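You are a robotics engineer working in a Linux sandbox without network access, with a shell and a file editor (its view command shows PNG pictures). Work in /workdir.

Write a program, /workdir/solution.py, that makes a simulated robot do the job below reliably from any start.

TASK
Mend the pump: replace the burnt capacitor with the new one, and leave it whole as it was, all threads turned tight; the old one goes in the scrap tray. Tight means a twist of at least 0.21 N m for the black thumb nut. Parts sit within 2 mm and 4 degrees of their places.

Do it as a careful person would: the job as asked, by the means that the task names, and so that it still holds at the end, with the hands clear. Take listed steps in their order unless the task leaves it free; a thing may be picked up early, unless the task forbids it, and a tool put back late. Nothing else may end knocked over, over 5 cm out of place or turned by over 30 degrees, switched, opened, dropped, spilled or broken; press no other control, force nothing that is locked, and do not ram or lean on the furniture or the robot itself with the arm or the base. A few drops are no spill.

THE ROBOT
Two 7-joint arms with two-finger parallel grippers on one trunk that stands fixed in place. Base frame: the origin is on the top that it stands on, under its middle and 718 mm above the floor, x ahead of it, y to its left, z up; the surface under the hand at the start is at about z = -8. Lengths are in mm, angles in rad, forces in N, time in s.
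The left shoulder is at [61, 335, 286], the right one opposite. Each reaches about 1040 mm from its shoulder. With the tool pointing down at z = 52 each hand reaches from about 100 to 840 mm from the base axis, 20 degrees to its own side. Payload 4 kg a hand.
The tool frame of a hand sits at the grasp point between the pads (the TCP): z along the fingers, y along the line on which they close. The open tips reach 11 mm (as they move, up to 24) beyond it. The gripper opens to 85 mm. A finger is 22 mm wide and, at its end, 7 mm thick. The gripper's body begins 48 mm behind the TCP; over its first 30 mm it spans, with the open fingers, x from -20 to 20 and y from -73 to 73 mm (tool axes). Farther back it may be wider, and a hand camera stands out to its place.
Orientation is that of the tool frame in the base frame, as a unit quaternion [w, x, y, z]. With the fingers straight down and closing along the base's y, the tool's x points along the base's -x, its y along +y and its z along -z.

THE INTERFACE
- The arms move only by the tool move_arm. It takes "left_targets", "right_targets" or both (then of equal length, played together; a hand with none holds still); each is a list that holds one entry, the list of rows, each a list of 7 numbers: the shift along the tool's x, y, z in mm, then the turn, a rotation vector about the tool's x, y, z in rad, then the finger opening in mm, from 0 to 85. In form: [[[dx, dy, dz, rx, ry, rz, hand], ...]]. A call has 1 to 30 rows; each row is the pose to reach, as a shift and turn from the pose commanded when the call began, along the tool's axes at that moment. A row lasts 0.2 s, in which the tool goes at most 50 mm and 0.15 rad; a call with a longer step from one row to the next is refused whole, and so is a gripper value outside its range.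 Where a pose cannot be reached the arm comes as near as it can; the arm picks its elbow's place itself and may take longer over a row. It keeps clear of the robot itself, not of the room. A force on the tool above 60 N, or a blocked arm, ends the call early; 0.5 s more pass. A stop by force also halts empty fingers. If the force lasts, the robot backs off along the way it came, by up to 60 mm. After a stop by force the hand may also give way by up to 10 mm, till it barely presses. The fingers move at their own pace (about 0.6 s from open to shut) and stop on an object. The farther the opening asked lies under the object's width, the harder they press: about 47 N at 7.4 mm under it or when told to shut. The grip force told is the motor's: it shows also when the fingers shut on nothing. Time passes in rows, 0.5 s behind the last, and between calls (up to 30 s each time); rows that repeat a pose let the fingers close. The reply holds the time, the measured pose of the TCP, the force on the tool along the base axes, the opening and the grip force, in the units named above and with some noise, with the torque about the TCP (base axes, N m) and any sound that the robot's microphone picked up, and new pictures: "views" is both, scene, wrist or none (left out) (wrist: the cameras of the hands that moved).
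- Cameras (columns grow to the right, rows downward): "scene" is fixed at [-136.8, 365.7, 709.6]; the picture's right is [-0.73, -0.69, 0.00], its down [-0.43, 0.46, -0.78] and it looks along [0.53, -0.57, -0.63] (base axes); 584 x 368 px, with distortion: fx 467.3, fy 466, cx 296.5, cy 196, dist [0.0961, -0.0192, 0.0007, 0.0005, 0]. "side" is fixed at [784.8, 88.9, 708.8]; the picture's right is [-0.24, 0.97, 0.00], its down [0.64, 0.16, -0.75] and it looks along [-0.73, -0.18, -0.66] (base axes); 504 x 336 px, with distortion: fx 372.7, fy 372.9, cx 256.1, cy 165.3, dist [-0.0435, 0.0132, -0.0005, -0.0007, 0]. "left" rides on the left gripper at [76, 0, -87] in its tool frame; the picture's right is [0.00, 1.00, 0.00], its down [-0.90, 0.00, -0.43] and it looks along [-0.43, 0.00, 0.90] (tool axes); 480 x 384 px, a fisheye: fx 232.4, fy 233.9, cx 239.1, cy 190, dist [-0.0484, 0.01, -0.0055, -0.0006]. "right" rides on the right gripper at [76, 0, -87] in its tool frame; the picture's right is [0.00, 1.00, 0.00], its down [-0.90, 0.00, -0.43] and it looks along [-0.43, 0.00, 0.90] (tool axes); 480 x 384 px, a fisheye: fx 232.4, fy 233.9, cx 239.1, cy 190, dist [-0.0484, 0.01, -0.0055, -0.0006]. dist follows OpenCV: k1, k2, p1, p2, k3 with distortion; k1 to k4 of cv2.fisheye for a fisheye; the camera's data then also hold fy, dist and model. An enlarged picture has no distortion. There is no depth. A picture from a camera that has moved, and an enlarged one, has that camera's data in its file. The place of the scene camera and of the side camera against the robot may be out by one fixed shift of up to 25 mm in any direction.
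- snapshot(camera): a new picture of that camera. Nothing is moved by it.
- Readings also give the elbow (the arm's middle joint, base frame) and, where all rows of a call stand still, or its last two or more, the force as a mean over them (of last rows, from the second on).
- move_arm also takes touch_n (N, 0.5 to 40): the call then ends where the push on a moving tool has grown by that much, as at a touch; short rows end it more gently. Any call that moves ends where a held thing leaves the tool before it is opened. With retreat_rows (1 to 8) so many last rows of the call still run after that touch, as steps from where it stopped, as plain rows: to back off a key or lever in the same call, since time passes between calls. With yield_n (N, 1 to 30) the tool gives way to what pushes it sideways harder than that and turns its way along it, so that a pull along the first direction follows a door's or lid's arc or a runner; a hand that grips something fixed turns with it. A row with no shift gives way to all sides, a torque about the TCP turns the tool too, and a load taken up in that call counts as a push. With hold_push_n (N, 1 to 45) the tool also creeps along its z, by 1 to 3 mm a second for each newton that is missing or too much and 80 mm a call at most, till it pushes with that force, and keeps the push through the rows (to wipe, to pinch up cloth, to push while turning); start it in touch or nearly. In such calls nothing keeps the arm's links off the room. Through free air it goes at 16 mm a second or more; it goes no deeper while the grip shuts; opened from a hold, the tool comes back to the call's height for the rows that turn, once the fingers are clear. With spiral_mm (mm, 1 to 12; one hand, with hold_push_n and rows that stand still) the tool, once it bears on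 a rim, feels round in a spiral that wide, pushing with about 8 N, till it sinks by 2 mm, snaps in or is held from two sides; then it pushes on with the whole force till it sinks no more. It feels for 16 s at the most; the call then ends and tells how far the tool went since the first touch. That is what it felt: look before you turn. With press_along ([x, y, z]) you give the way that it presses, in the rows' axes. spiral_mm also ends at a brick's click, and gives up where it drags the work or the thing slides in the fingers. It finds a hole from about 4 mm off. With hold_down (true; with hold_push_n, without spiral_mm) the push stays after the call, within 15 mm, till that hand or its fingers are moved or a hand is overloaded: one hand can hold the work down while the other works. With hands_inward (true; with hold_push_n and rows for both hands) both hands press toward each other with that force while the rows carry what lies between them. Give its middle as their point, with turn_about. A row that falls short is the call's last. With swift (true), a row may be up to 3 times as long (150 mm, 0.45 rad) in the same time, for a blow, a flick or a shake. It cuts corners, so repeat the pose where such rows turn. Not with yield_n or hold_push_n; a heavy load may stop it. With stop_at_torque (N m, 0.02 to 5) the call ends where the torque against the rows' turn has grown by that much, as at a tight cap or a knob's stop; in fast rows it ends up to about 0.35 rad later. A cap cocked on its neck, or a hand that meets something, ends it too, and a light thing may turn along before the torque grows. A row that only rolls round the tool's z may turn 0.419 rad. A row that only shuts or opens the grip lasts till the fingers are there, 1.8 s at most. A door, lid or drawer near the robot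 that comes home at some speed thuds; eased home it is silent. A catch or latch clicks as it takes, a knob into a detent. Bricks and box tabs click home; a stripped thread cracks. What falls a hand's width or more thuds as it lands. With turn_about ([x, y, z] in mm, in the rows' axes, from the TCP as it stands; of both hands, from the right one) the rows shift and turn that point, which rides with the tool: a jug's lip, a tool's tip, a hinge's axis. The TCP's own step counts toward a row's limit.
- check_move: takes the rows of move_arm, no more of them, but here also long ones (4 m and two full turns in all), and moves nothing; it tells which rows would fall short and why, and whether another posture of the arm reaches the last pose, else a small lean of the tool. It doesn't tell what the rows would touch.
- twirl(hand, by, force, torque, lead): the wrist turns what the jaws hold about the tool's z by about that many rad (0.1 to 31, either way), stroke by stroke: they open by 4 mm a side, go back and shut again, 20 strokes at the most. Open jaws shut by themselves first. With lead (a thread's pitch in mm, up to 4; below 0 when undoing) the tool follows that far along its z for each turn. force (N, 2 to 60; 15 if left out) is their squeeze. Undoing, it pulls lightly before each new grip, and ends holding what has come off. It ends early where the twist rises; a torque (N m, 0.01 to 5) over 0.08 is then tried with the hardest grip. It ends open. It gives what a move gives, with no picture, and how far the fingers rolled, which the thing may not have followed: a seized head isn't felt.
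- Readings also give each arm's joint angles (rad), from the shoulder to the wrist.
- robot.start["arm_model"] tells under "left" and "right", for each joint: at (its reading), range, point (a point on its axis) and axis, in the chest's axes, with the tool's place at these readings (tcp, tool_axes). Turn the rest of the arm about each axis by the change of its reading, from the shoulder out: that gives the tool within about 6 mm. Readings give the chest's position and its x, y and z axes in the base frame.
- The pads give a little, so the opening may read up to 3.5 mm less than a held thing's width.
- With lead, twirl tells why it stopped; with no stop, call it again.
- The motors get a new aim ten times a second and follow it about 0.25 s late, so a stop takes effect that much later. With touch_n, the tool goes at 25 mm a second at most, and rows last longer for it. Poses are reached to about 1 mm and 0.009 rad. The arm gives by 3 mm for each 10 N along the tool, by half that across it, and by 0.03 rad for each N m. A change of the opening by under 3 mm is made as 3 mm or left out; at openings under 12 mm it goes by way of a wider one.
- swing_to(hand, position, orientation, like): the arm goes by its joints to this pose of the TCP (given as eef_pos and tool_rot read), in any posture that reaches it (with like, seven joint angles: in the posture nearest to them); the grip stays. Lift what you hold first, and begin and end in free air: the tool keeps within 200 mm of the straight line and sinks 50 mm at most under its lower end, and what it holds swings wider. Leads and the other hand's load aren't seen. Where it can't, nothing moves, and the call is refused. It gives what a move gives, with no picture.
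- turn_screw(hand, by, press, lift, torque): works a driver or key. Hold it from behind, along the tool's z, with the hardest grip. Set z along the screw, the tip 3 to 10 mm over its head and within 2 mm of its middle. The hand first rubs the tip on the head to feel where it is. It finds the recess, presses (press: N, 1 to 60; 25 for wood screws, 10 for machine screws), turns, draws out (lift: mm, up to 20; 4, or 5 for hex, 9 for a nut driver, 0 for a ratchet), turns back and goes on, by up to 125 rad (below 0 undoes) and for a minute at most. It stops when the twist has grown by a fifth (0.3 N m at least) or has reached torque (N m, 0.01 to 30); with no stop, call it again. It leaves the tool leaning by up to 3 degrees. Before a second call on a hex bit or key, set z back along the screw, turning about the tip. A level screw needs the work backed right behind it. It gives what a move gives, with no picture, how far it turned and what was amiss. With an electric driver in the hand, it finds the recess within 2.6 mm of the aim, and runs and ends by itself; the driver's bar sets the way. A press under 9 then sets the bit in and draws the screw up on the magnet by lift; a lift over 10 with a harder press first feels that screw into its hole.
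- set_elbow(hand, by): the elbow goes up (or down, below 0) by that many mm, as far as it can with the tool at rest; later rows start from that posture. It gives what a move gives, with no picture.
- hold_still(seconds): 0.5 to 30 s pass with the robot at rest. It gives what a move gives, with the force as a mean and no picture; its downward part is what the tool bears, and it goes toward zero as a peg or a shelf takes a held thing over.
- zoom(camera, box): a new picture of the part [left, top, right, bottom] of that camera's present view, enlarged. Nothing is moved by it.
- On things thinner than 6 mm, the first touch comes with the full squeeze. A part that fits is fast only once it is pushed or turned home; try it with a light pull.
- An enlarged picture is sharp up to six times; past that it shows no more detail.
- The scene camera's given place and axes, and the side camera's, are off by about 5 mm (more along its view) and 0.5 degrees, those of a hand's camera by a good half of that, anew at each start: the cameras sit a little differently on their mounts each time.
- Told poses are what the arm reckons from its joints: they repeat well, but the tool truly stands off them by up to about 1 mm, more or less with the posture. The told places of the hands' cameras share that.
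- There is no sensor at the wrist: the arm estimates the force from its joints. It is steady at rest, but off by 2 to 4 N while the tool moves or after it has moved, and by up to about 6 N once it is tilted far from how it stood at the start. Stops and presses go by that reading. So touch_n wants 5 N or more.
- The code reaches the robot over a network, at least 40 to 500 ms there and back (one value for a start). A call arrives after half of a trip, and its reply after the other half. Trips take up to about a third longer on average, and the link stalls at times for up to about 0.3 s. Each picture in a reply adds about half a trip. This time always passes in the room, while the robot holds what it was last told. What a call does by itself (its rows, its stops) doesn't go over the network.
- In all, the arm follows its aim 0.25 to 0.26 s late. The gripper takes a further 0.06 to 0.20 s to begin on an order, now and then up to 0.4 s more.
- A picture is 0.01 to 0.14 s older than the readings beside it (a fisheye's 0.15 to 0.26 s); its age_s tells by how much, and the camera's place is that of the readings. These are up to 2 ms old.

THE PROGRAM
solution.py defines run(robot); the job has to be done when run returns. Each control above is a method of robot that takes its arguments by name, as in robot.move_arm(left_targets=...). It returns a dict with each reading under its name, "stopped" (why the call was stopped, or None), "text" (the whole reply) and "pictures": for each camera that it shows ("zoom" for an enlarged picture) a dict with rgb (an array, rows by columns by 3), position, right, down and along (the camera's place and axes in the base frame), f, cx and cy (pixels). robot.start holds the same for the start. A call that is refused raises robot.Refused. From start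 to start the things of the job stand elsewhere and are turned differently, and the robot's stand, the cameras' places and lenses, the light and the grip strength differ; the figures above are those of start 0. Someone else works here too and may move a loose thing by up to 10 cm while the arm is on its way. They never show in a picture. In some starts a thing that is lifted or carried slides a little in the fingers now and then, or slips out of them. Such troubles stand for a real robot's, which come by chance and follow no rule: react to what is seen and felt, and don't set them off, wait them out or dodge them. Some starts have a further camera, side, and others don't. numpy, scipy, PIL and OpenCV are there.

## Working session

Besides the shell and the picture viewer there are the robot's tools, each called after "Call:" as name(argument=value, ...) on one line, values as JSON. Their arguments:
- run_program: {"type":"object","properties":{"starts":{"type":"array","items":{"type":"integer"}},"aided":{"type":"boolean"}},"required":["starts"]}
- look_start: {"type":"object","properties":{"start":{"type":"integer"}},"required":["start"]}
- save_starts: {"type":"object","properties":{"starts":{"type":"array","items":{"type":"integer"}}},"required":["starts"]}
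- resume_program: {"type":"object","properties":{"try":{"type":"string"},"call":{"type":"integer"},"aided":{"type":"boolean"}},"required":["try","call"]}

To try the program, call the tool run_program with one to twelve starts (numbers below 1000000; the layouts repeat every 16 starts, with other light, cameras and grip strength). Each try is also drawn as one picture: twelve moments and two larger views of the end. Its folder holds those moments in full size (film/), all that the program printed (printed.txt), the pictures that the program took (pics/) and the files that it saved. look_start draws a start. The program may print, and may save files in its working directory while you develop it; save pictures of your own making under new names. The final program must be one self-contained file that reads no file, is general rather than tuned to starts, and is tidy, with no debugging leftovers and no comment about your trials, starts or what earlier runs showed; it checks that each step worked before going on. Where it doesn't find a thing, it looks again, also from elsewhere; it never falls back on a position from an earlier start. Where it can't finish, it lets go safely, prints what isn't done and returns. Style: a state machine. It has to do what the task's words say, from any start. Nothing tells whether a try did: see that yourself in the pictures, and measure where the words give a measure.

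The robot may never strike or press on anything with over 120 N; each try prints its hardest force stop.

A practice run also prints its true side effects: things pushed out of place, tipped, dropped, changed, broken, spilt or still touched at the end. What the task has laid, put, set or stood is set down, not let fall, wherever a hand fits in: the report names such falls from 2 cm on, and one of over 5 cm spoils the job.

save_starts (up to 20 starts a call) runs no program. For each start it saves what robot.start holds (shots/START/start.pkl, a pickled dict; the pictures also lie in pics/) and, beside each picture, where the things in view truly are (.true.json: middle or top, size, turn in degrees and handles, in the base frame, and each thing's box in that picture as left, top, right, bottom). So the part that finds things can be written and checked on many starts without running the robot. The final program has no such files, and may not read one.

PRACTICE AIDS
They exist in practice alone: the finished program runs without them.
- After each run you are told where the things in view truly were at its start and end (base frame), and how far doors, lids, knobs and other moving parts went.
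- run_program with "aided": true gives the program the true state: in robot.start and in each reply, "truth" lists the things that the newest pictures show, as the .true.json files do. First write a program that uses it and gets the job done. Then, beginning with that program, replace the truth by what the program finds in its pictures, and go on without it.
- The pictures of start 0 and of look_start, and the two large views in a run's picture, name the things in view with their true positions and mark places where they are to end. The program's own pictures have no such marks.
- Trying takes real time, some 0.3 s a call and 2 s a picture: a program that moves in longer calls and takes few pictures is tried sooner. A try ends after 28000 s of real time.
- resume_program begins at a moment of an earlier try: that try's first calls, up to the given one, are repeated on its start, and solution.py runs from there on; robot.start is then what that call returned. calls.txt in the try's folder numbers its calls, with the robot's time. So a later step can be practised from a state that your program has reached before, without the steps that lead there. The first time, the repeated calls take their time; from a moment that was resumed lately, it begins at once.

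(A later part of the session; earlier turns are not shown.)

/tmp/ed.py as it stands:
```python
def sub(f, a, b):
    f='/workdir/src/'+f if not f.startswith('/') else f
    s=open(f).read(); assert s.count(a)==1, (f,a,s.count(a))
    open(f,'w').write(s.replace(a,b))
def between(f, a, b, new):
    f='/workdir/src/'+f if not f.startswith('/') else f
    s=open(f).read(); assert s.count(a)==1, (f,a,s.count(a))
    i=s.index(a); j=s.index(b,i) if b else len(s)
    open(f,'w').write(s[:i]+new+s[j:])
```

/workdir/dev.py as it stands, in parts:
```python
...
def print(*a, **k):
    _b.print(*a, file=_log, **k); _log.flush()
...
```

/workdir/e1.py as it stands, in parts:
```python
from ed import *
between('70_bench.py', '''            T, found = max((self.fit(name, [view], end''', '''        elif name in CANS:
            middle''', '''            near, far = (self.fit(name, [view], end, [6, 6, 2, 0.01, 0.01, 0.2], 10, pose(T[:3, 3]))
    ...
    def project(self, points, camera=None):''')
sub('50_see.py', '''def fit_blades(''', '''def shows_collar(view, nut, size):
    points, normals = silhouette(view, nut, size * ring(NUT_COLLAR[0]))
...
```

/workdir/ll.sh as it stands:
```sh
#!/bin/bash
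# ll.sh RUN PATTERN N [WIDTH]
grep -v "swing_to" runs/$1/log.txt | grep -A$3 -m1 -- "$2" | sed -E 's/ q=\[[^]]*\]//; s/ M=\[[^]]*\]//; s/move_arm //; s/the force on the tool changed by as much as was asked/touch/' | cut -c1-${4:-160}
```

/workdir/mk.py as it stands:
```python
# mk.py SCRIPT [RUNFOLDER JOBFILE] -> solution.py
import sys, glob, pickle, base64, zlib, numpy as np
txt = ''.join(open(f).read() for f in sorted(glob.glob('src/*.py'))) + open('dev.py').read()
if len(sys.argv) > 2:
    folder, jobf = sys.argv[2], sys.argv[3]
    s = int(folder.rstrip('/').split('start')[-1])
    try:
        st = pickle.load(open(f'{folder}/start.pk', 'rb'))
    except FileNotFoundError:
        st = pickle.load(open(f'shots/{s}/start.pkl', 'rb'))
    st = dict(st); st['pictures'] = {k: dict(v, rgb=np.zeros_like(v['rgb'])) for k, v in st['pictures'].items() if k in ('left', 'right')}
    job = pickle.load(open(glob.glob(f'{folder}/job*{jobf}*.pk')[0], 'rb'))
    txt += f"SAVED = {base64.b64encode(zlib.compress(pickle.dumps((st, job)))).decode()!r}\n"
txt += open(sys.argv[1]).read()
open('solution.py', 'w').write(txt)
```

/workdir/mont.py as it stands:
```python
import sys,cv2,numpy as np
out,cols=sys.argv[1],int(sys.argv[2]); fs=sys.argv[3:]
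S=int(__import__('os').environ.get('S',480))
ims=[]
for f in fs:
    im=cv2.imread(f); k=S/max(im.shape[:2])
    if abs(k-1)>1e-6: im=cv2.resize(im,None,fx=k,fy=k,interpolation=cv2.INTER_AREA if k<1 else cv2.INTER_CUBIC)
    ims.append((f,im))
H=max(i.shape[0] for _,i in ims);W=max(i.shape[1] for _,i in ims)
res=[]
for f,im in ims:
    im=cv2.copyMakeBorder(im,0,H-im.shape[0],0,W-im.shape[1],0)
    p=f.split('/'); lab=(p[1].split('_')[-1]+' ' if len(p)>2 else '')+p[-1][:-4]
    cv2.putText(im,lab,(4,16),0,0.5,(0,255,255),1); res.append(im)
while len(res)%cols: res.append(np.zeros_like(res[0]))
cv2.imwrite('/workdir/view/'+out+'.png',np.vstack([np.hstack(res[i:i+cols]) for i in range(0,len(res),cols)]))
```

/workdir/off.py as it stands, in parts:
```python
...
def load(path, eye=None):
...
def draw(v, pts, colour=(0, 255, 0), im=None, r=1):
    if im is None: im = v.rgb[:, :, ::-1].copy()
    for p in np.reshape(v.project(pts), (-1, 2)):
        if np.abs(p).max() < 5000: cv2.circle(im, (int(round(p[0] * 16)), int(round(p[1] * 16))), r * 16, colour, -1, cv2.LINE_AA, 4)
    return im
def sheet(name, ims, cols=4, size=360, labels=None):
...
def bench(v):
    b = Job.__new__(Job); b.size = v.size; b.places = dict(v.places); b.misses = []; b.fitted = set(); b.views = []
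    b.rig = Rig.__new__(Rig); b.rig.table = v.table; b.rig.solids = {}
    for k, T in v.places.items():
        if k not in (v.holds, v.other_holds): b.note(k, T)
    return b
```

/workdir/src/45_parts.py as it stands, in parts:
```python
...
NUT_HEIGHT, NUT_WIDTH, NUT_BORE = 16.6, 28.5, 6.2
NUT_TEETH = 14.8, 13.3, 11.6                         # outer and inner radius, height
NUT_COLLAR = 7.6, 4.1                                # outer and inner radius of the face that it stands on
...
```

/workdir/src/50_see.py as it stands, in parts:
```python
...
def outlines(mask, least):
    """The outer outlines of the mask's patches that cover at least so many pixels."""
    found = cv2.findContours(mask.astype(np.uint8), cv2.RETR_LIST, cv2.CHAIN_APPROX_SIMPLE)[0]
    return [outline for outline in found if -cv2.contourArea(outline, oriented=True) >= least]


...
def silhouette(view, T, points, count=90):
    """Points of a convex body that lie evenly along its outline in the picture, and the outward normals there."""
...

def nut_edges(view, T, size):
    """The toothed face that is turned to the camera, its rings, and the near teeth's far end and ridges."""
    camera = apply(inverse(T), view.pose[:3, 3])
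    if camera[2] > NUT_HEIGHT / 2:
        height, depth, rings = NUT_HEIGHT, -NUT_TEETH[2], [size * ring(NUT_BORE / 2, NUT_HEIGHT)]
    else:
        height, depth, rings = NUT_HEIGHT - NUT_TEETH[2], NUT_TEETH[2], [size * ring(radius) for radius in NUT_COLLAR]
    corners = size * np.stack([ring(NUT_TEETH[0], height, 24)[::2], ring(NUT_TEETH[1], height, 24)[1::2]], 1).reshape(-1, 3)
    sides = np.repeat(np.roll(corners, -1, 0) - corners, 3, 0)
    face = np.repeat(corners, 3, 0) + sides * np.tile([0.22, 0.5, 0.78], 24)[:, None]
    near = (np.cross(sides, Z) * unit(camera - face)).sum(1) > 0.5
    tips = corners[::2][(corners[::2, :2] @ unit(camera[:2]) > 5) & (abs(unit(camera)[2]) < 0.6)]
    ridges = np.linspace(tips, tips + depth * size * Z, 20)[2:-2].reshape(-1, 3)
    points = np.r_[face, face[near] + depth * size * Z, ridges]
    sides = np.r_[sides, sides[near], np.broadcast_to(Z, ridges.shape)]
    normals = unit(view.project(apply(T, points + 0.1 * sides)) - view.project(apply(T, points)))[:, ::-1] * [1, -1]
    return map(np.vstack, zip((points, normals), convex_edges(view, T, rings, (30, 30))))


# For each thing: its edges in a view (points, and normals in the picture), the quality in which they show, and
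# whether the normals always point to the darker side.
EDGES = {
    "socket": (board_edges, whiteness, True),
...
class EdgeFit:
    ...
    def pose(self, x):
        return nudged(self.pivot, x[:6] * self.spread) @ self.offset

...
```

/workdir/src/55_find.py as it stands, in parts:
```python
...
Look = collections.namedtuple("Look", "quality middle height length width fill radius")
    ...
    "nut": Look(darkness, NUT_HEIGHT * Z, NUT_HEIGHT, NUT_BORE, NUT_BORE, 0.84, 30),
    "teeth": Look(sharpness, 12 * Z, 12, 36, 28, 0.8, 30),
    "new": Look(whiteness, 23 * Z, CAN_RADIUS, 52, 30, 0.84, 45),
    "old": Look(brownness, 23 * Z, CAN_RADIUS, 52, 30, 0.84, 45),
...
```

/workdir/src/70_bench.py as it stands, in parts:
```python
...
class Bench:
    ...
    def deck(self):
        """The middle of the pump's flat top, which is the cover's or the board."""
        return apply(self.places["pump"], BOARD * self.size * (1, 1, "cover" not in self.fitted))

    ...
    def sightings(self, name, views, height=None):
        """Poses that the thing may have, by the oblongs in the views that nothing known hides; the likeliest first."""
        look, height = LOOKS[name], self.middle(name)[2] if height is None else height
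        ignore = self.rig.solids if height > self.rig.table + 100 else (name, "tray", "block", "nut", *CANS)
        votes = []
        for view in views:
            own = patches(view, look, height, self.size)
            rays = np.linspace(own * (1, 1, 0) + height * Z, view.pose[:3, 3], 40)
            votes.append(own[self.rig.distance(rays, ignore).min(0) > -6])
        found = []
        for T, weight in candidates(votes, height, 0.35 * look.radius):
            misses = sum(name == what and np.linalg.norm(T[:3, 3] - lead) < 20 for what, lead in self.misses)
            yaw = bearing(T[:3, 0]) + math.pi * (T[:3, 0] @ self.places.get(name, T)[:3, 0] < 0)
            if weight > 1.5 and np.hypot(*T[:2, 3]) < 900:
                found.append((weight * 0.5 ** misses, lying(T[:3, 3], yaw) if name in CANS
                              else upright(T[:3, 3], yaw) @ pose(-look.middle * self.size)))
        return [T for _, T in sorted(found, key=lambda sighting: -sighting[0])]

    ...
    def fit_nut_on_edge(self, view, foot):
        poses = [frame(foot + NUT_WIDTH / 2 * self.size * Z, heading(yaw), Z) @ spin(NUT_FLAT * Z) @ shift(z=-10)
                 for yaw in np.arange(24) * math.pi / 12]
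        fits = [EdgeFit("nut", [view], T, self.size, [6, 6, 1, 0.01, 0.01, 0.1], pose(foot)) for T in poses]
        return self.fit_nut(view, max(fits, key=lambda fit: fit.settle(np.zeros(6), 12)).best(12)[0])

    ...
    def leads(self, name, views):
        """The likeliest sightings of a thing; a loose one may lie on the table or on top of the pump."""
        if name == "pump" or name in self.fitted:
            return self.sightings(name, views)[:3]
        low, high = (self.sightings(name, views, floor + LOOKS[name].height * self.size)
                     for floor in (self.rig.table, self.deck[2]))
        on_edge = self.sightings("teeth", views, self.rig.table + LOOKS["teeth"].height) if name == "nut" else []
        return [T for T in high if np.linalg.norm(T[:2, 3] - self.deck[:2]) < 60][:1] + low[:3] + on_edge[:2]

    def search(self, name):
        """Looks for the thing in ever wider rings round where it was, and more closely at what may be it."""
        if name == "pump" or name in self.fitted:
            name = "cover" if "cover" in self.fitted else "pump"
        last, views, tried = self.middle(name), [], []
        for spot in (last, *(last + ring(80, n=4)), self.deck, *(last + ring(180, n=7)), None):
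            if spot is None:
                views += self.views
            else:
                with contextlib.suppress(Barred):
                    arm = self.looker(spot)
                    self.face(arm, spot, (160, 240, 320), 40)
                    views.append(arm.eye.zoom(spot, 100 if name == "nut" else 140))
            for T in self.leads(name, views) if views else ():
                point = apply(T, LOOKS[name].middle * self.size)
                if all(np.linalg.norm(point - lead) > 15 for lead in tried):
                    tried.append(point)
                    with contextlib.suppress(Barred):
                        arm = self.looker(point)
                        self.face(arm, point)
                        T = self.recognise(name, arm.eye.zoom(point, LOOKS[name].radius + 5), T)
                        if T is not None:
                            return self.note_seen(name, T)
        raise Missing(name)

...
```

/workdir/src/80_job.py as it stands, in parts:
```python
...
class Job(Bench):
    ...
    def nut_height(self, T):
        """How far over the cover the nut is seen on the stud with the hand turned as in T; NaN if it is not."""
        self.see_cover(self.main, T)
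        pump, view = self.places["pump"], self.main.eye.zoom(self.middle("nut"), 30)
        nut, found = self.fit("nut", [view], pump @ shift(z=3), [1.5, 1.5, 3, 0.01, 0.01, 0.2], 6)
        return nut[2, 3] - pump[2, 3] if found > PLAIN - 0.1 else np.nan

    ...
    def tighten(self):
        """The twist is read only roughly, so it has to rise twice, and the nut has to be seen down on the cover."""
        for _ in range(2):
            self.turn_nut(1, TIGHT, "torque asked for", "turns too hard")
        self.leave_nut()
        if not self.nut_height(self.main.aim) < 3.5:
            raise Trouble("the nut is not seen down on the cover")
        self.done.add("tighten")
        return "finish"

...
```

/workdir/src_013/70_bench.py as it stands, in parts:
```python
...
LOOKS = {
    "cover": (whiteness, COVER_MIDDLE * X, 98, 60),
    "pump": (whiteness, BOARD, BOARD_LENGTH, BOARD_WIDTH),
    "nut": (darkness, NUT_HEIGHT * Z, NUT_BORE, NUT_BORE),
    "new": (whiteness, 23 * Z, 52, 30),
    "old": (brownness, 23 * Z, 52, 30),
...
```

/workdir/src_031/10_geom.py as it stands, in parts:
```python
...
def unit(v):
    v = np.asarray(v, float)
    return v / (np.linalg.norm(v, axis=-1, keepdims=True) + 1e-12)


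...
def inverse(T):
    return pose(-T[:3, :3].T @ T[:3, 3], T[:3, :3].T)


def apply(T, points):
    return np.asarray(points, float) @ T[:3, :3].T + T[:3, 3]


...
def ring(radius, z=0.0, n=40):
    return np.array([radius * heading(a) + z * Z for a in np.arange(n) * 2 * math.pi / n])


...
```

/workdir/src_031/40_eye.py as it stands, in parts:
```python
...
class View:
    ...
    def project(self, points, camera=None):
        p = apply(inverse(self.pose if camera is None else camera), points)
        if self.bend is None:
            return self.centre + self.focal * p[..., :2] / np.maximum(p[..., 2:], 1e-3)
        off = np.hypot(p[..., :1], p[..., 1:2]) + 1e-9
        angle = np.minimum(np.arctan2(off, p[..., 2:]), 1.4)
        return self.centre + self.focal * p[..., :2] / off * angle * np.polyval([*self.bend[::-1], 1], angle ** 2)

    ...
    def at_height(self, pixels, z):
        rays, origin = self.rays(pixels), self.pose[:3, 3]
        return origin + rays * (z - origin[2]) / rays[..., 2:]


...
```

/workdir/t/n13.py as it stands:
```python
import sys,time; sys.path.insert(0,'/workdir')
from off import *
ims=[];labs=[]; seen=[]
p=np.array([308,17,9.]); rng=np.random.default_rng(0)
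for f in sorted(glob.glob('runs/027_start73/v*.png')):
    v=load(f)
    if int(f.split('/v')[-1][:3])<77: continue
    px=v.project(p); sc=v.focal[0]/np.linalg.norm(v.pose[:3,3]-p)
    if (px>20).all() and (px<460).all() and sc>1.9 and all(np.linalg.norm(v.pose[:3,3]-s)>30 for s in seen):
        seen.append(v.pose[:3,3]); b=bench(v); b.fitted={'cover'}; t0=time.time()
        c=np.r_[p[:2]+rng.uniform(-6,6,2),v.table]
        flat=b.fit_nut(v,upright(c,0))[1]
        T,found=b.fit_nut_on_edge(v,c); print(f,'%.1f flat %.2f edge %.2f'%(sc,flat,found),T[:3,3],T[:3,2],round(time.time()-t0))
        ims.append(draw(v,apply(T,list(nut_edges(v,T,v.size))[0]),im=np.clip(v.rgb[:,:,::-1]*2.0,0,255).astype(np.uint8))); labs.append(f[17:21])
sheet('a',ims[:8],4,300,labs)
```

Call:
resume_program(try="031_start90", call=278, aided=true)

```text
start 90: the program ran to its end; ended at 1012 s after 72 calls; force stops 0; side effects: none; picture: runs/032_start90/film.png
truly, at the start (base frame, mm): blue water pump middle [259.0, 14.0, 91.0], turned -108.0 degrees; grey terminal cover middle [263.0, 26.0, 145.0], turned -108.0 degrees; new capacitor middle [290.0, 211.0, 13.0], turned -10.0 degrees; black thumb nut middle [256.0, 4.0, 184.0], turned -108.0 degrees; scrap tray top [260.0, -241.0, 3.0], turned -85.0 degrees; water pump leaflet middle [471.0, -9.0, 126.0], turned -91.0 degrees; scrap tray middle [260.0, -241.0, 12.0], turned -85.0 degrees
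truly, at the end (base frame, mm): blue water pump middle [260.0, 13.0, 91.0], turned -107.0 degrees; grey terminal cover middle [264.0, 25.0, 145.0], turned -107.0 degrees; new capacitor middle [269.0, 42.0, 139.0], turned -106.0 degrees; black thumb nut middle [274.0, 6.0, 189.0], turned 98.0 degrees; burnt capacitor middle [259.0, -244.0, 17.0], turned -26.0 degrees; scrap tray top [260.0, -241.0, 3.0], turned -85.0 degrees
truly, parts that move: red side cutters handle turns from 0 (shut) to 38 (open) degrees: -0 at the start, -0 to -0 on the way, -0 at the end; orange side cutters handle turns from 0 (shut) to 38 (open) degrees: -0 at the start, -0 to -0 on the way, -0 at the end
tighten#2: the nut is not where it was
recover#48: the nut is not where it was
take_nut#69: the left hand finds no room there
take_nut#69: the right hand finds no room there
take_nut#69: the left hand finds no room there
take_nut#69: the right hand finds no room there
take_nut#69: the left hand finds no room there
take_nut#69: the right hand finds no room there
take_nut#69: the left hand finds no room there
take_nut#69: the right hand finds no room there
END give_up 1011.5 right
```

```bash
cd /workdir && sed -i 's/if not self.nut_height(self.main.aim) < 3.5/if not self.nut_height(self.main.aim) < 4.5/; s/\[1.5, 1.5, 3, 0.01, 0.01, 0.2\], 6)/[1.2, 1.2, 3, 0.01, 0.01, 0.2], 6)/' src/80_job.py; grep -E "picture|fit |place nut|TROUBLE" runs/032_start90/log.txt | cut -c1-100 | awk '/picture/{printf "\n%s",$2} /fit/{printf " %s",$5} /place|TROUB/{printf "\n%s",$0}' | head -40; S=220 python3 mont.py a 6 $(ls runs/032_start90/v*.png | head -23) $(ls runs/032_start90/v*.png | tail -1)
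```

```text
!! TROUBLE tighten the nut is not where it was ['tighten', 'turn_nut']
   place nut [257.26   3.77   0.63] x [-0.95  0.31  0.  ] z [0. 0. 1.]
v010_recover_zr
v013_recover_zr
v015_recover_zr
v020_recover_zl
v022_recover_zl
v027_recover_zr
v030_recover_zr
v032_recover_zr
v034_recover_zr
v036_recover_zr 0.21 0.22 0.22 0.23
v038_recover_zr
v044_recover_zl
v046_recover_zl
v048_recover_zl
!! TROUBLE recover the nut is not where it was ['recover', 'search']
v053_recover_zr
v057_recover_zr
v059_recover_zr
v065_recover_zl
v067_recover_zl
v069_recover_zl 0.18 0.19 0.50 0.48
   place nut [176.82 -26.9   15.15] x [-0.02 -0.25  0.97] z [ 0.95 -0.3  -0.05]
!! TROUBLE take_nut the left hand finds no room there ['take_nut', 'grasps', 'ranked']
!! TROUBLE take_nut the right hand finds no room there ['take_nut', 'grasps', 'ranked']
!! TROUBLE take_nut the left hand finds no room there ['take_nut', 'grasps', 'ranked']
!! TROUBLE take_nut the right hand finds no room there ['take_nut', 'grasps', 'ranked']
!! TROUBLE take_nut the left hand finds no room there ['take_nut', 'grasps', 'ranked']
!! TROUBLE take_nut the right hand finds no room there ['take_nut', 'grasps', 'ranked']
!! TROUBLE take_nut the left hand finds no room there ['take_nut', 'grasps', 'ranked']
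!! TROUBLE take_nut the right hand finds no room there ['take_nut', 'grasps', 'ranked']
```

View /workdir/view/a.png

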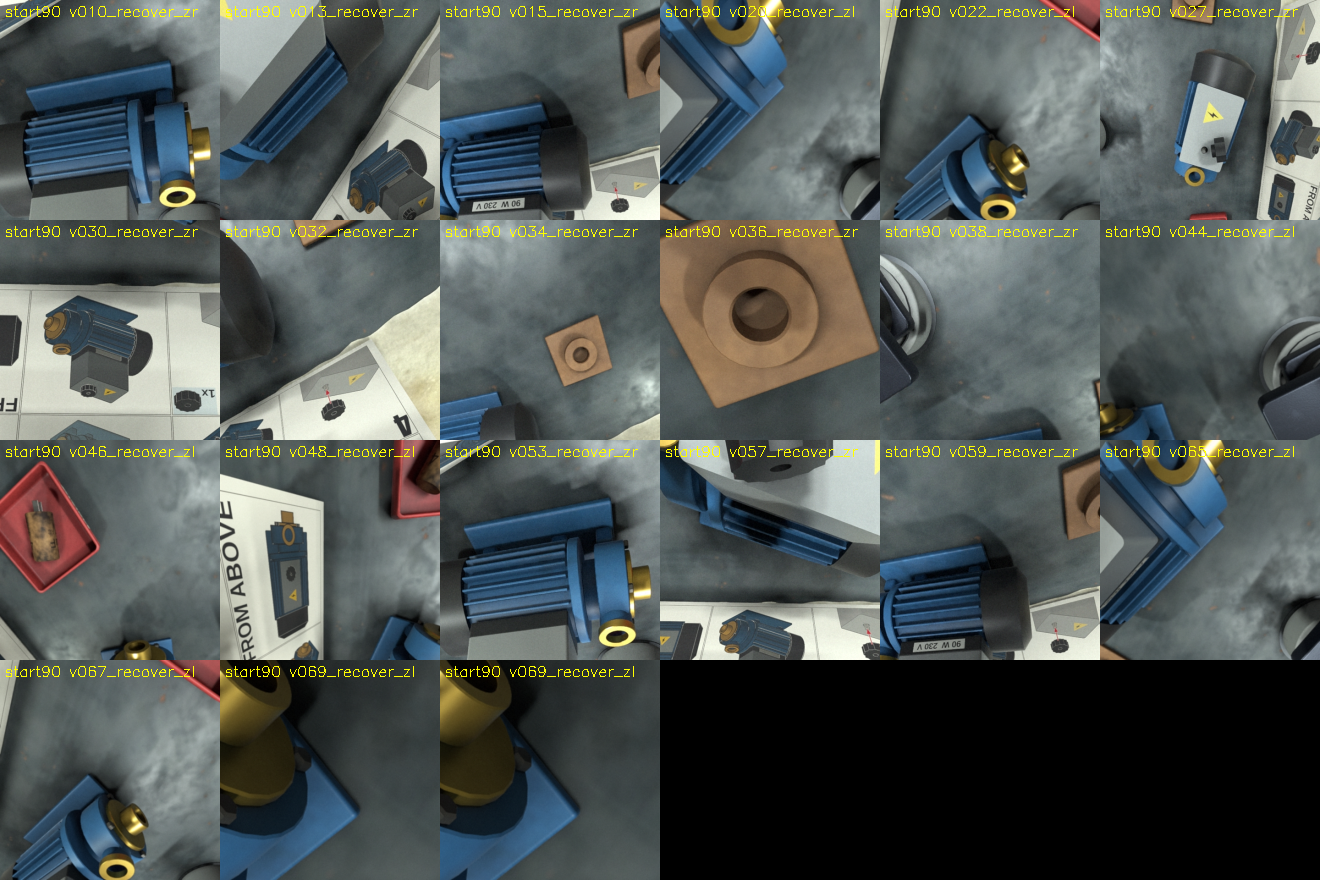

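```bash
cd /workdir && cat > /tmp/e.py <<'E'
from ed import *
between('50_see.py','''def nut_edges(view, T, size):''','''# For each thing: its edges''','''def nut_edges(view, T, size):
    """Both ends of the near teeth; from the side also their ridges, else the whole face that is turned to the camera."""
    camera = apply(inverse(T), view.pose[:3, 3])
    if camera[2] > NUT_HEIGHT / 2:
        height, depth, rings = NUT_HEIGHT, -NUT_TEETH[2], [size * ring(NUT_BORE / 2, NUT_HEIGHT)]
    else:
        height, depth, rings = NUT_HEIGHT - NUT_TEETH[2], NUT_TEETH[2], [size * ring(radius) for radius in NUT_COLLAR]
    slant = abs(unit(camera - height * Z)[2])
    corners = size * np.stack([ring(NUT_TEETH[0], height, 24)[::2], ring(NUT_TEETH[1], height, 24)[1::2]], 1).reshape(-1, 3)
    sides = np.repeat(np.roll(corners, -1, 0) - corners, 3, 0)
    face = np.repeat(corners, 3, 0) + sides * np.tile([0.22, 0.5, 0.78], 24)[:, None]
    near = (np.cross(sides, Z) * unit(camera - face)).sum(1) > 0.5
    shown = near | (slant > 0.2)
    tips = corners[::2][(corners[::2, :2] @ unit(camera[:2]) > 5) & (slant < 0.6)]
    ridges = np.linspace(tips, tips + depth * size * Z, 20)[2:-2].reshape(-1, 3)
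    points = np.r_[face[shown], face[near] + depth * size * Z, ridges]
    sides = np.r_[sides[shown], sides[near], np.broadcast_to(Z, ridges.shape)]
    normals = unit(view.project(apply(T, points + 0.1 * sides)) - view.project(apply(T, points)))[:, ::-1] * [1, -1]
    return map(np.vstack, zip((points, normals), *(silhouette(view, T, part, 30) for part in rings if slant > 0.2)))


''')
between('70_bench.py','''        low, high = (self.sightings(name, views''','''    def search(self''','''        found = []
        for look in (name, "teeth") if name == "nut" else (name,):
            low, high = (self.sightings(look, views, floor + LOOKS[look].height * self.size)
                         for floor in (self.rig.table, self.deck[2]))
            found += [T for T in high if np.linalg.norm(T[:2, 3] - self.deck[:2]) < 60][:1] + low[:3]
        return found

''')
E
PYTHONPATH=. python3 /tmp/e.py; sed -i 's/sc>1.9/sc>2.5/' t/n13.py; OMP_NUM_THREADS=1 python3 t/n13.py & cat > t/n18.py <<'E'
import sys,time; sys.path.insert(0,'/workdir')
from off import *
v=load('runs/032_start90/v027_recover_zr'); b=bench(v); b.fitted={'cover','new'}
print([T[:3,3] for T in b.leads('nut',[v])])
out=[]
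for f in ['runs/032_start90/v069_recover_zl','runs/032_start90/v036_recover_zr']+sorted(glob.glob('runs/027_start73/v*recover*.png'))[:75]:
    v=load(f); b=bench(v); b.fitted={'cover'}
    c=v.at_height([240,240],v.table+12); sc=v.focal[0]/np.linalg.norm(v.pose[:3,3]-c)
    if sc>4: out.append(b.fit_nut_on_edge(v,c*(1,1,0)+v.table*Z)[1])
print(np.array(out))
E
OMP_NUM_THREADS=1 python3 t/n18.py; wait
```

```text
runs/027_start73/v077_take_nut_zl.png 7.6 flat 0.19 edge 0.65 [307.5    9.39   9.64] [ 0.  1. -0.] 15
runs/027_start73/v195_recover_zl.png 6.4 flat 0.20 edge 0.65 [308.14   8.37  10.11] [0.01 1.   0.01] 11
runs/027_start73/v316_recover_zr.png 6.2 flat 0.19 edge 0.73 [309.36  11.59  10.64] [-0.  1. -0.] 12
runs/027_start73/v459_recover_zr.png 6.5 flat 0.22 edge 0.85 [309.21  11.34  11.42] [0. 1. 0.] 8
[]
[0.33 0.3  0.26 0.13 0.25 0.62 0.15 0.08 0.12 0.72]
```

```bash
cd /workdir && cat > /tmp/e.py <<'E'
from ed import *
sub('55_find.py','''    "teeth": Look(sharpness, 12 * Z, 12, 36, 28, 0.8, 30),
''','''    "nut's teeth": Look(sharpness, 12 * Z, 12, 36, 28, 0.8, 30),
    "nut's body": Look(darkness, 12 * Z, 12, 30, 22, 0.75, 30),
''')
sub('70_bench.py','''        for look in (name, "teeth") if name == "nut" else (name,):''','''        for look in (look for look in LOOKS if look.startswith(name)):''')
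E
PYTHONPATH=. python3 /tmp/e.py; cat > t/n18.py <<'E'
import sys,time; sys.path.insert(0,'/workdir')
from off import *
vs=[load(f) for f in sorted(glob.glob('runs/032_start90/v0[0-4]*.png'))]
for v in vs:
    b=bench(v); b.fitted={'cover','new'}
    print(v.path[-14:],[T[:3,3].round().tolist() for T in b.leads('nut',[v])])
E
OMP_NUM_THREADS=1 python3 t/n18.py; python3 mk.py go.py runs/032_start90 002_recover; head -5 runs/032_start90/calls.txt; grep -n twirl runs/032_start90/calls.txt | tail -2
```

```text
010_recover_zr []
013_recover_zr []
015_recover_zr []
020_recover_zl []
022_recover_zl []
027_recover_zr []
030_recover_zr []
032_recover_zr []
034_recover_zr [[245.0, 209.0, 1.0]]
036_recover_zr []
038_recover_zr [[236.0, 99.0, 1.0]]
044_recover_zl []
046_recover_zl []
048_recover_zl []
1 3.0 s move_arm
2 4.5 s move_arm
3 4.8 s snapshot
4 8.5 s move_arm
5 11.9 s move_arm
114:114 422.7 s twirl
280:280 807.4 s twirlTraceback (most recent call last):
  File "/workdir/mk.py", line 8, in <module>
    st = pickle.load(open(f'{folder}/start.pk', 'rb'))
                     ~~~~^^^^^^^^^^^^^^^^^^^^^^^^^^^^
FileNotFoundError: [Errno 2] No such file or directory: 'runs/032_start90/start.pk'

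During handling of the above exception, another exception occurred:

Traceback (most recent call last):
  File "/workdir/mk.py", line 10, in <module>
    st = pickle.load(open(f'shots/{s}/start.pkl', 'rb'))
                     ~~~~^^^^^^^^^^^^^^^^^^^^^^^^^^^^^^
FileNotFoundError: [Errno 2] No such file or directory: 'shots/90/start.pkl'
```

```bash
cd /workdir && sed -i "s#st = pickle.load(open(f'shots/{s}/start.pkl', 'rb'))#st = pickle.load(open((sorted(glob.glob(f'runs/*_start{s}/start.pk')) or [f'shots/{s}/start.pkl'])[-1], 'rb'))#" mk.py; cat > t/n18.py <<'E'
import sys,time; sys.path.insert(0,'/workdir')
from off import *
v=load('runs/032_start90/v027_recover_zr'); b=bench(v); b.fitted={'cover','new'}
p=np.array([274,6,189.]); h=189
for q in (darkness,sharpness):
    im=q(v)
    for level in np.arange(*np.percentile(im,[2,99.99]),.08):
        for o in outlines(im>level,12):
            pts=np.float32(v.at_height(o[:,0],h)[:,:2]); m,s,a=cv2.minAreaRect(pts)
            if np.linalg.norm(m-p[:2])<12 and max(s)>15: print(q.__name__,'%.2f'%level,'pct %.0f'%(100*(im<level).mean()),np.round(s),'%.2f'%(cv2.contourArea(pts)/np.prod(s)))
E
OMP_NUM_THREADS=1 python3 t/n18.py
```

```text
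darkness -4.53 pct 75 [206. 105.] 0.47
darkness -4.45 pct 80 [205. 104.] 0.32
darkness -4.37 pct 85 [200. 104.] 0.25
darkness -4.29 pct 88 [192. 100.] 0.19
darkness -4.13 pct 95 [51. 32.] 0.25
sharpness 1.51 pct 82 [118.  40.] 0.42
sharpness 1.59 pct 84 [116.  37.] 0.41
sharpness 1.67 pct 86 [115.  36.] 0.39
sharpness 1.91 pct 92 [20. 30.] 0.47
sharpness 1.99 pct 93 [15. 30.] 0.49
sharpness 2.07 pct 95 [12. 29.] 0.46
sharpness 2.15 pct 96 [10. 26.] 0.34
```

```bash
cd /workdir && cat > /tmp/e.py <<'E'
from ed import *
sub('55_find.py','''    "nut's body": Look(darkness, 12 * Z, 12, 30, 22, 0.75, 30),
''','')
sub('55_find.py','''"nut's teeth"''','"nut on edge"')
sub('70_bench.py','''        for look in (look for look in LOOKS if look.startswith(name)):''','''        for look in (name, "nut on edge") if name == "nut" else (name,):''')
E
PYTHONPATH=. python3 /tmp/e.py && python3 mk.py go.py runs/031_start90 287_tighten
```

```text
(no output)
```

Call:
resume_program(try="031_start90", call=287, aided=true)

```text
start 90: the program ran to its end; ended at 1134 s after 97 calls; force stops 0; side effects: none; picture: runs/033_start90/film.png
truly, at the start (base frame, mm): blue water pump middle [259.0, 14.0, 91.0], turned -108.0 degrees; grey terminal cover middle [263.0, 26.0, 145.0], turned -108.0 degrees; new capacitor middle [290.0, 211.0, 13.0], turned -10.0 degrees; black thumb nut middle [256.0, 4.0, 184.0], turned -108.0 degrees; scrap tray top [260.0, -241.0, 3.0], turned -85.0 degrees; water pump leaflet middle [471.0, -9.0, 126.0], turned -91.0 degrees; scrap tray middle [260.0, -241.0, 12.0], turned -85.0 degrees
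truly, at the end (base frame, mm): blue water pump middle [260.0, 13.0, 91.0], turned -107.0 degrees; grey terminal cover middle [264.0, 25.0, 145.0], turned -107.0 degrees; black thumb nut middle [331.0, 49.0, 12.0], turned 37.0 degrees; burnt capacitor middle [259.0, -244.0, 17.0], turned -26.0 degrees; scrap tray top [260.0, -241.0, 3.0], turned -85.0 degrees
truly, parts that move: red side cutters handle turns from 0 (shut) to 38 (open) degrees: -0 at the start, -0 to -0 on the way, -0 at the end; orange side cutters handle turns from 0 (shut) to 38 (open) degrees: -0 at the start, -0 to -0 on the way, -0 at the end
tighten#8: the nut is not where it was
recover#85: the nut is not where it was
take_nut#95: the left hand finds no room there
take_nut#95: the right hand finds no room there
take_nut#95: the left hand finds no room there
take_nut#95: the right hand finds no room there
take_nut#95: the left hand finds no room there
take_nut#95: the right hand finds no room there
take_nut#95: the left hand finds no room there
take_nut#95: the right hand finds no room there
END give_up 1134.0 right
```

```bash
cd /workdir && python3 mk.py go.py runs/031_start116 189_pick_new
```

```text
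(no output)
```

Call:
resume_program(try="031_start116", call=189, aided=true)

```text
start 116: the program ran to its end; ended at 706 s after 78 calls; force stops 0; side effects: none; picture: runs/034_start116/film.png
truly, at the start (base frame, mm): blue water pump middle [204.0, 372.0, 95.0], turned 72.0 degrees; grey terminal cover middle [199.0, 359.0, 156.0], turned 72.0 degrees; new capacitor middle [16.0, 66.0, 6.0], turned 69.0 degrees; black thumb nut middle [207.0, 384.0, 200.0], turned 72.0 degrees; scrap tray top [118.0, 634.0, -6.0], turned 63.0 degrees
truly, at the end (base frame, mm): blue water pump middle [204.0, 372.0, 95.0], turned 72.0 degrees; grey terminal cover middle [149.0, 118.0, 25.0], turned -2.0 degrees; new capacitor middle [71.0, 56.0, 6.0], turned 78.0 degrees; black thumb nut middle [177.0, -3.0, -1.0], turned 61.0 degrees; burnt capacitor middle [121.0, 640.0, 10.0], turned -27.0 degrees; scrap tray top [118.0, 634.0, -6.0], turned 63.0 degrees
pick_new#10: the right hand met something on its way in
pick_new#21: the right hand met something on its way in
pick_new#34: the right hand met something on its way in
pick_new#47: the right hand met something on its way in
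pick_new#58: the right hand met something on its way in
pick_new#72: the right hand met something on its way in
END give_up 706.0 right
```

```bash
cd /workdir && cat > pf.sh <<'E'
grep -E "picture|fit |place $2|TROUBLE" runs/$1/log.txt | cut -c1-100 | awk '/picture/{printf " %s",substr($2,1,4)} /fit/{printf " %s",$5} /place|TROUB/{printf "\n%s\n",$0}' | grep -v '^$' | head -${3:-12}
E
bash pf.sh 033_start90 nut 12; ./ll.sh 034_start116 "== pick_new" 32; cat > t/at.py <<'E'
import sys; sys.path.insert(0,'/workdir')
from off import *
ims=[];labs=[]; p=np.array(eval(sys.argv[2]),float)
for f in sorted(glob.glob(f'runs/{sys.argv[1]}/v*.png')):
    v=load(f); px=v.project(p)
    if (px>0).all() and (px<480).all(): ims.append(draw(v,p[None],r=3)); labs.append(f.split('/')[-1][:4])
sheet('a',ims[:12],6,220,labs)
E
python3 t/at.py 033_start90 "331,49,12"
```

```text
 v003 v004 0.12
!! TROUBLE tighten the nut is not where it was ['tighten', 'turn_nut']
   place nut [257.21   3.52   0.63] x [-0.3  -0.95  0.  ] z [0. 0. 1.]
 v015 v020 0.31 0.34 0.26 0.27 v026 v028 v031 v037 v043 v049 0.09 0.13 0.24 0.24 v054 0.28 0.26 0.30 0.30 v061 v067 v069 v072 v079 v081 v083 0.19 0.23 0.31 0.31 v085
!! TROUBLE recover the nut is not where it was ['recover', 'search']
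 v091 v093 0.37 0.39 0.25 0.26 v095 0.29 0.31 0.52 0.50
   place nut [-7.11 23.45 13.69] x [ 0.38 -0.19  0.91] z [-0.48 -0.87  0.02]
!! TROUBLE take_nut the left hand finds no room there ['take_nut', 'grasps', 'ranked']
!! TROUBLE take_nut the right hand finds no room there ['take_nut', 'grasps', 'ranked']
!! TROUBLE take_nut the left hand finds no room there ['take_nut', 'grasps', 'ranked']
!! TROUBLE take_nut the right hand finds no room there ['take_nut', 'grasps', 'ranked']
!! TROUBLE take_nut the left hand finds no room there ['take_nut', 'grasps', 'ranked']
== pick_new #1 t=552.0 main=right size=1.094 table=-10.0 cpu=1
  #2 right n=8  t=554.7 p=[70.0, 47.5, 210.1] F=[-1.1, -0.1, 1.0] w=85.1/0.1 
  #3 right n=8  t=557.0 p=[80.0, 50.5, 147.9] F=[-1.1, 0.2, 1.1] w=85.1/0.0 
  picture v004_pick_new_zr
    fit new 1 found 0.79 moved [ 1.47 -0.69  1.15] turned [-0.01 -0.08 -0.  ]
    fit new 1 found 0.79 moved [-0.01  0.    0.09] turned [-0.01 -0.01 -0.  ]
    blades 0.25 roll 81
    blades 0.33 roll 30
  #5 right n=10  t=563.5 p=[75.3, 79.8, 61.1] F=[-0.9, 0.2, 2.0] w=78.4/0.1 
  picture v006_pick_new_zr
    fit new 1 found 0.86 moved [2.75 0.98 0.68] turned [ 0.6  -0.34 -0.  ]
    fit new 1 found 0.87 moved [0.07 0.12 0.1 ] turned [ 0.23 -0.17 -0.  ]
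  #7 right n=1  t=566.1 p=[75.7, 81.8, 60.9] F=[-1.2, -0.5, 1.6] w=78.4/0.4 
  #8 right n=1  t=567.0 p=[75.8, 81.7, 60.9] F=[-1.2, -0.3, 1.3] w=78.4/0.1 
  #9 right n=10 {'touch_n': 10.0} t=569.8 p=[73.1, 65.7, 25.6] F=[-2.4, 0.4, 2.9] w=78.4/0.6 stopped in row 10 (right hand): touch; the commanded pose now lies 
  #10 right n=2 {'touch_n': 10.0} t=571.0 p=[72.9, 66.1, 25.8] F=[-1.7, 0.3, 1.3] w=78.4/0.2 stopped in row 2 (right hand): touch; the commanded pose now lies o
!! TROUBLE pick_new the right hand met something on its way in ['pick_new', 'pick', 'reach']
   place pump [208.15 383.51 190.45] x [ 0.31  0.95 -0.  ] z [0. 0. 1.]
   place stud [208.15 383.51 190.45] x [ 0.31  0.95 -0.  ] z [0. 0. 1.]
   place cover [174.55 113.76  58.74] x [ 1. -0. -0.] z [0. 0. 1.]
   place old [111.54 620.15   5.61] x [-0.34 -0.65  0.68] z [0.31 0.61 0.73]
   place nut [177.9   -7.12  -8.26] x [ 0.5  -0.87 -0.  ] z [-0. -0.  1.]
   place leaflet [-59.27 430.68  -5.  ] x [0.17 0.98 0.  ] z [-0.49  0.09  0.87]
   place tray [117.69 635.33  -5.  ] x [0.46 0.89 0.  ] z [0. 0. 1.]
   place block [ 29.67 199.21  -5.  ] x [ 0.93 -0.37  0.  ] z [0. 0. 1.]
   place new [91.88 54.19  7.99] x [-0.01  0.    1.  ] z [-0.98  0.2  -0.01]
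pick_new: the right hand met something on its way in
== recover #10 t=571.0 main=right size=1.094 table=-10.0 cpu=7
  #11 right n=5  t=572.7 p=[75.1, 75.9, 49.1] F=[-0.5, 0.8, -0.4] w=78.4/0.1 
  #12 right n=6  t=574.5 p=[76.4, 85.9, 71.6] F=[-0.8, -1.4, 0.9] w=78.4/0.1 
  #13 right n=5  t=576.2 p=[79.2, 95.6, 94.5] F=[-0.3, 0.0, -0.8] w=78.4/0.2 
== pick_new #13 t=576.2 main=right size=1.094 table=-10.0 cpu=7
  #14 right n=11  t=579.4 p=[81.0, 51.9, 147.5] F=[-1.0, -0.2, 1.8] w=85.1/0.1 
```

View /workdir/view/a.png

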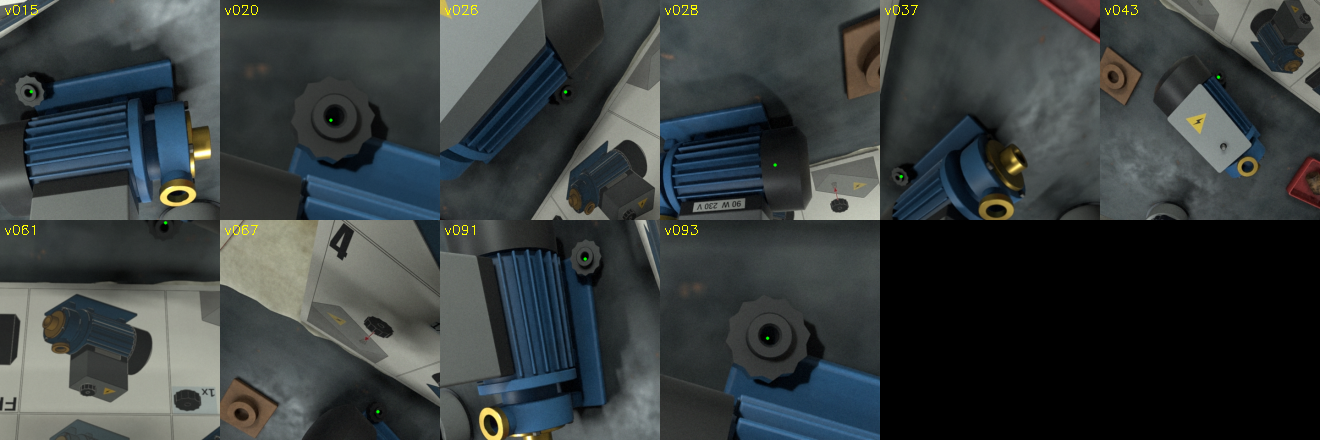

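```bash
cd /workdir && cat > t/m1.py <<'E'
import sys; sys.path.insert(0,'/workdir')
from off import *
ims=[]
for f in ['031_start116/v186','031_start116/v189','031_start116/v194','032_start90/v044','032_start90/v038','033_start90/v095']:
    v=load(glob.glob(f'runs/{f}*.png')[0]); im=np.clip(v.rgb[:,:,::-1]*1.8,0,255).astype(np.uint8)
    draw(v,ring(48,30,90),(0,0,255),im); draw(v,ring(58,0,90),(0,255,0),im); ims.append(im)
sheet('a',ims,3,440)
E
python3 t/m1.py
```

```text
(no output)
```

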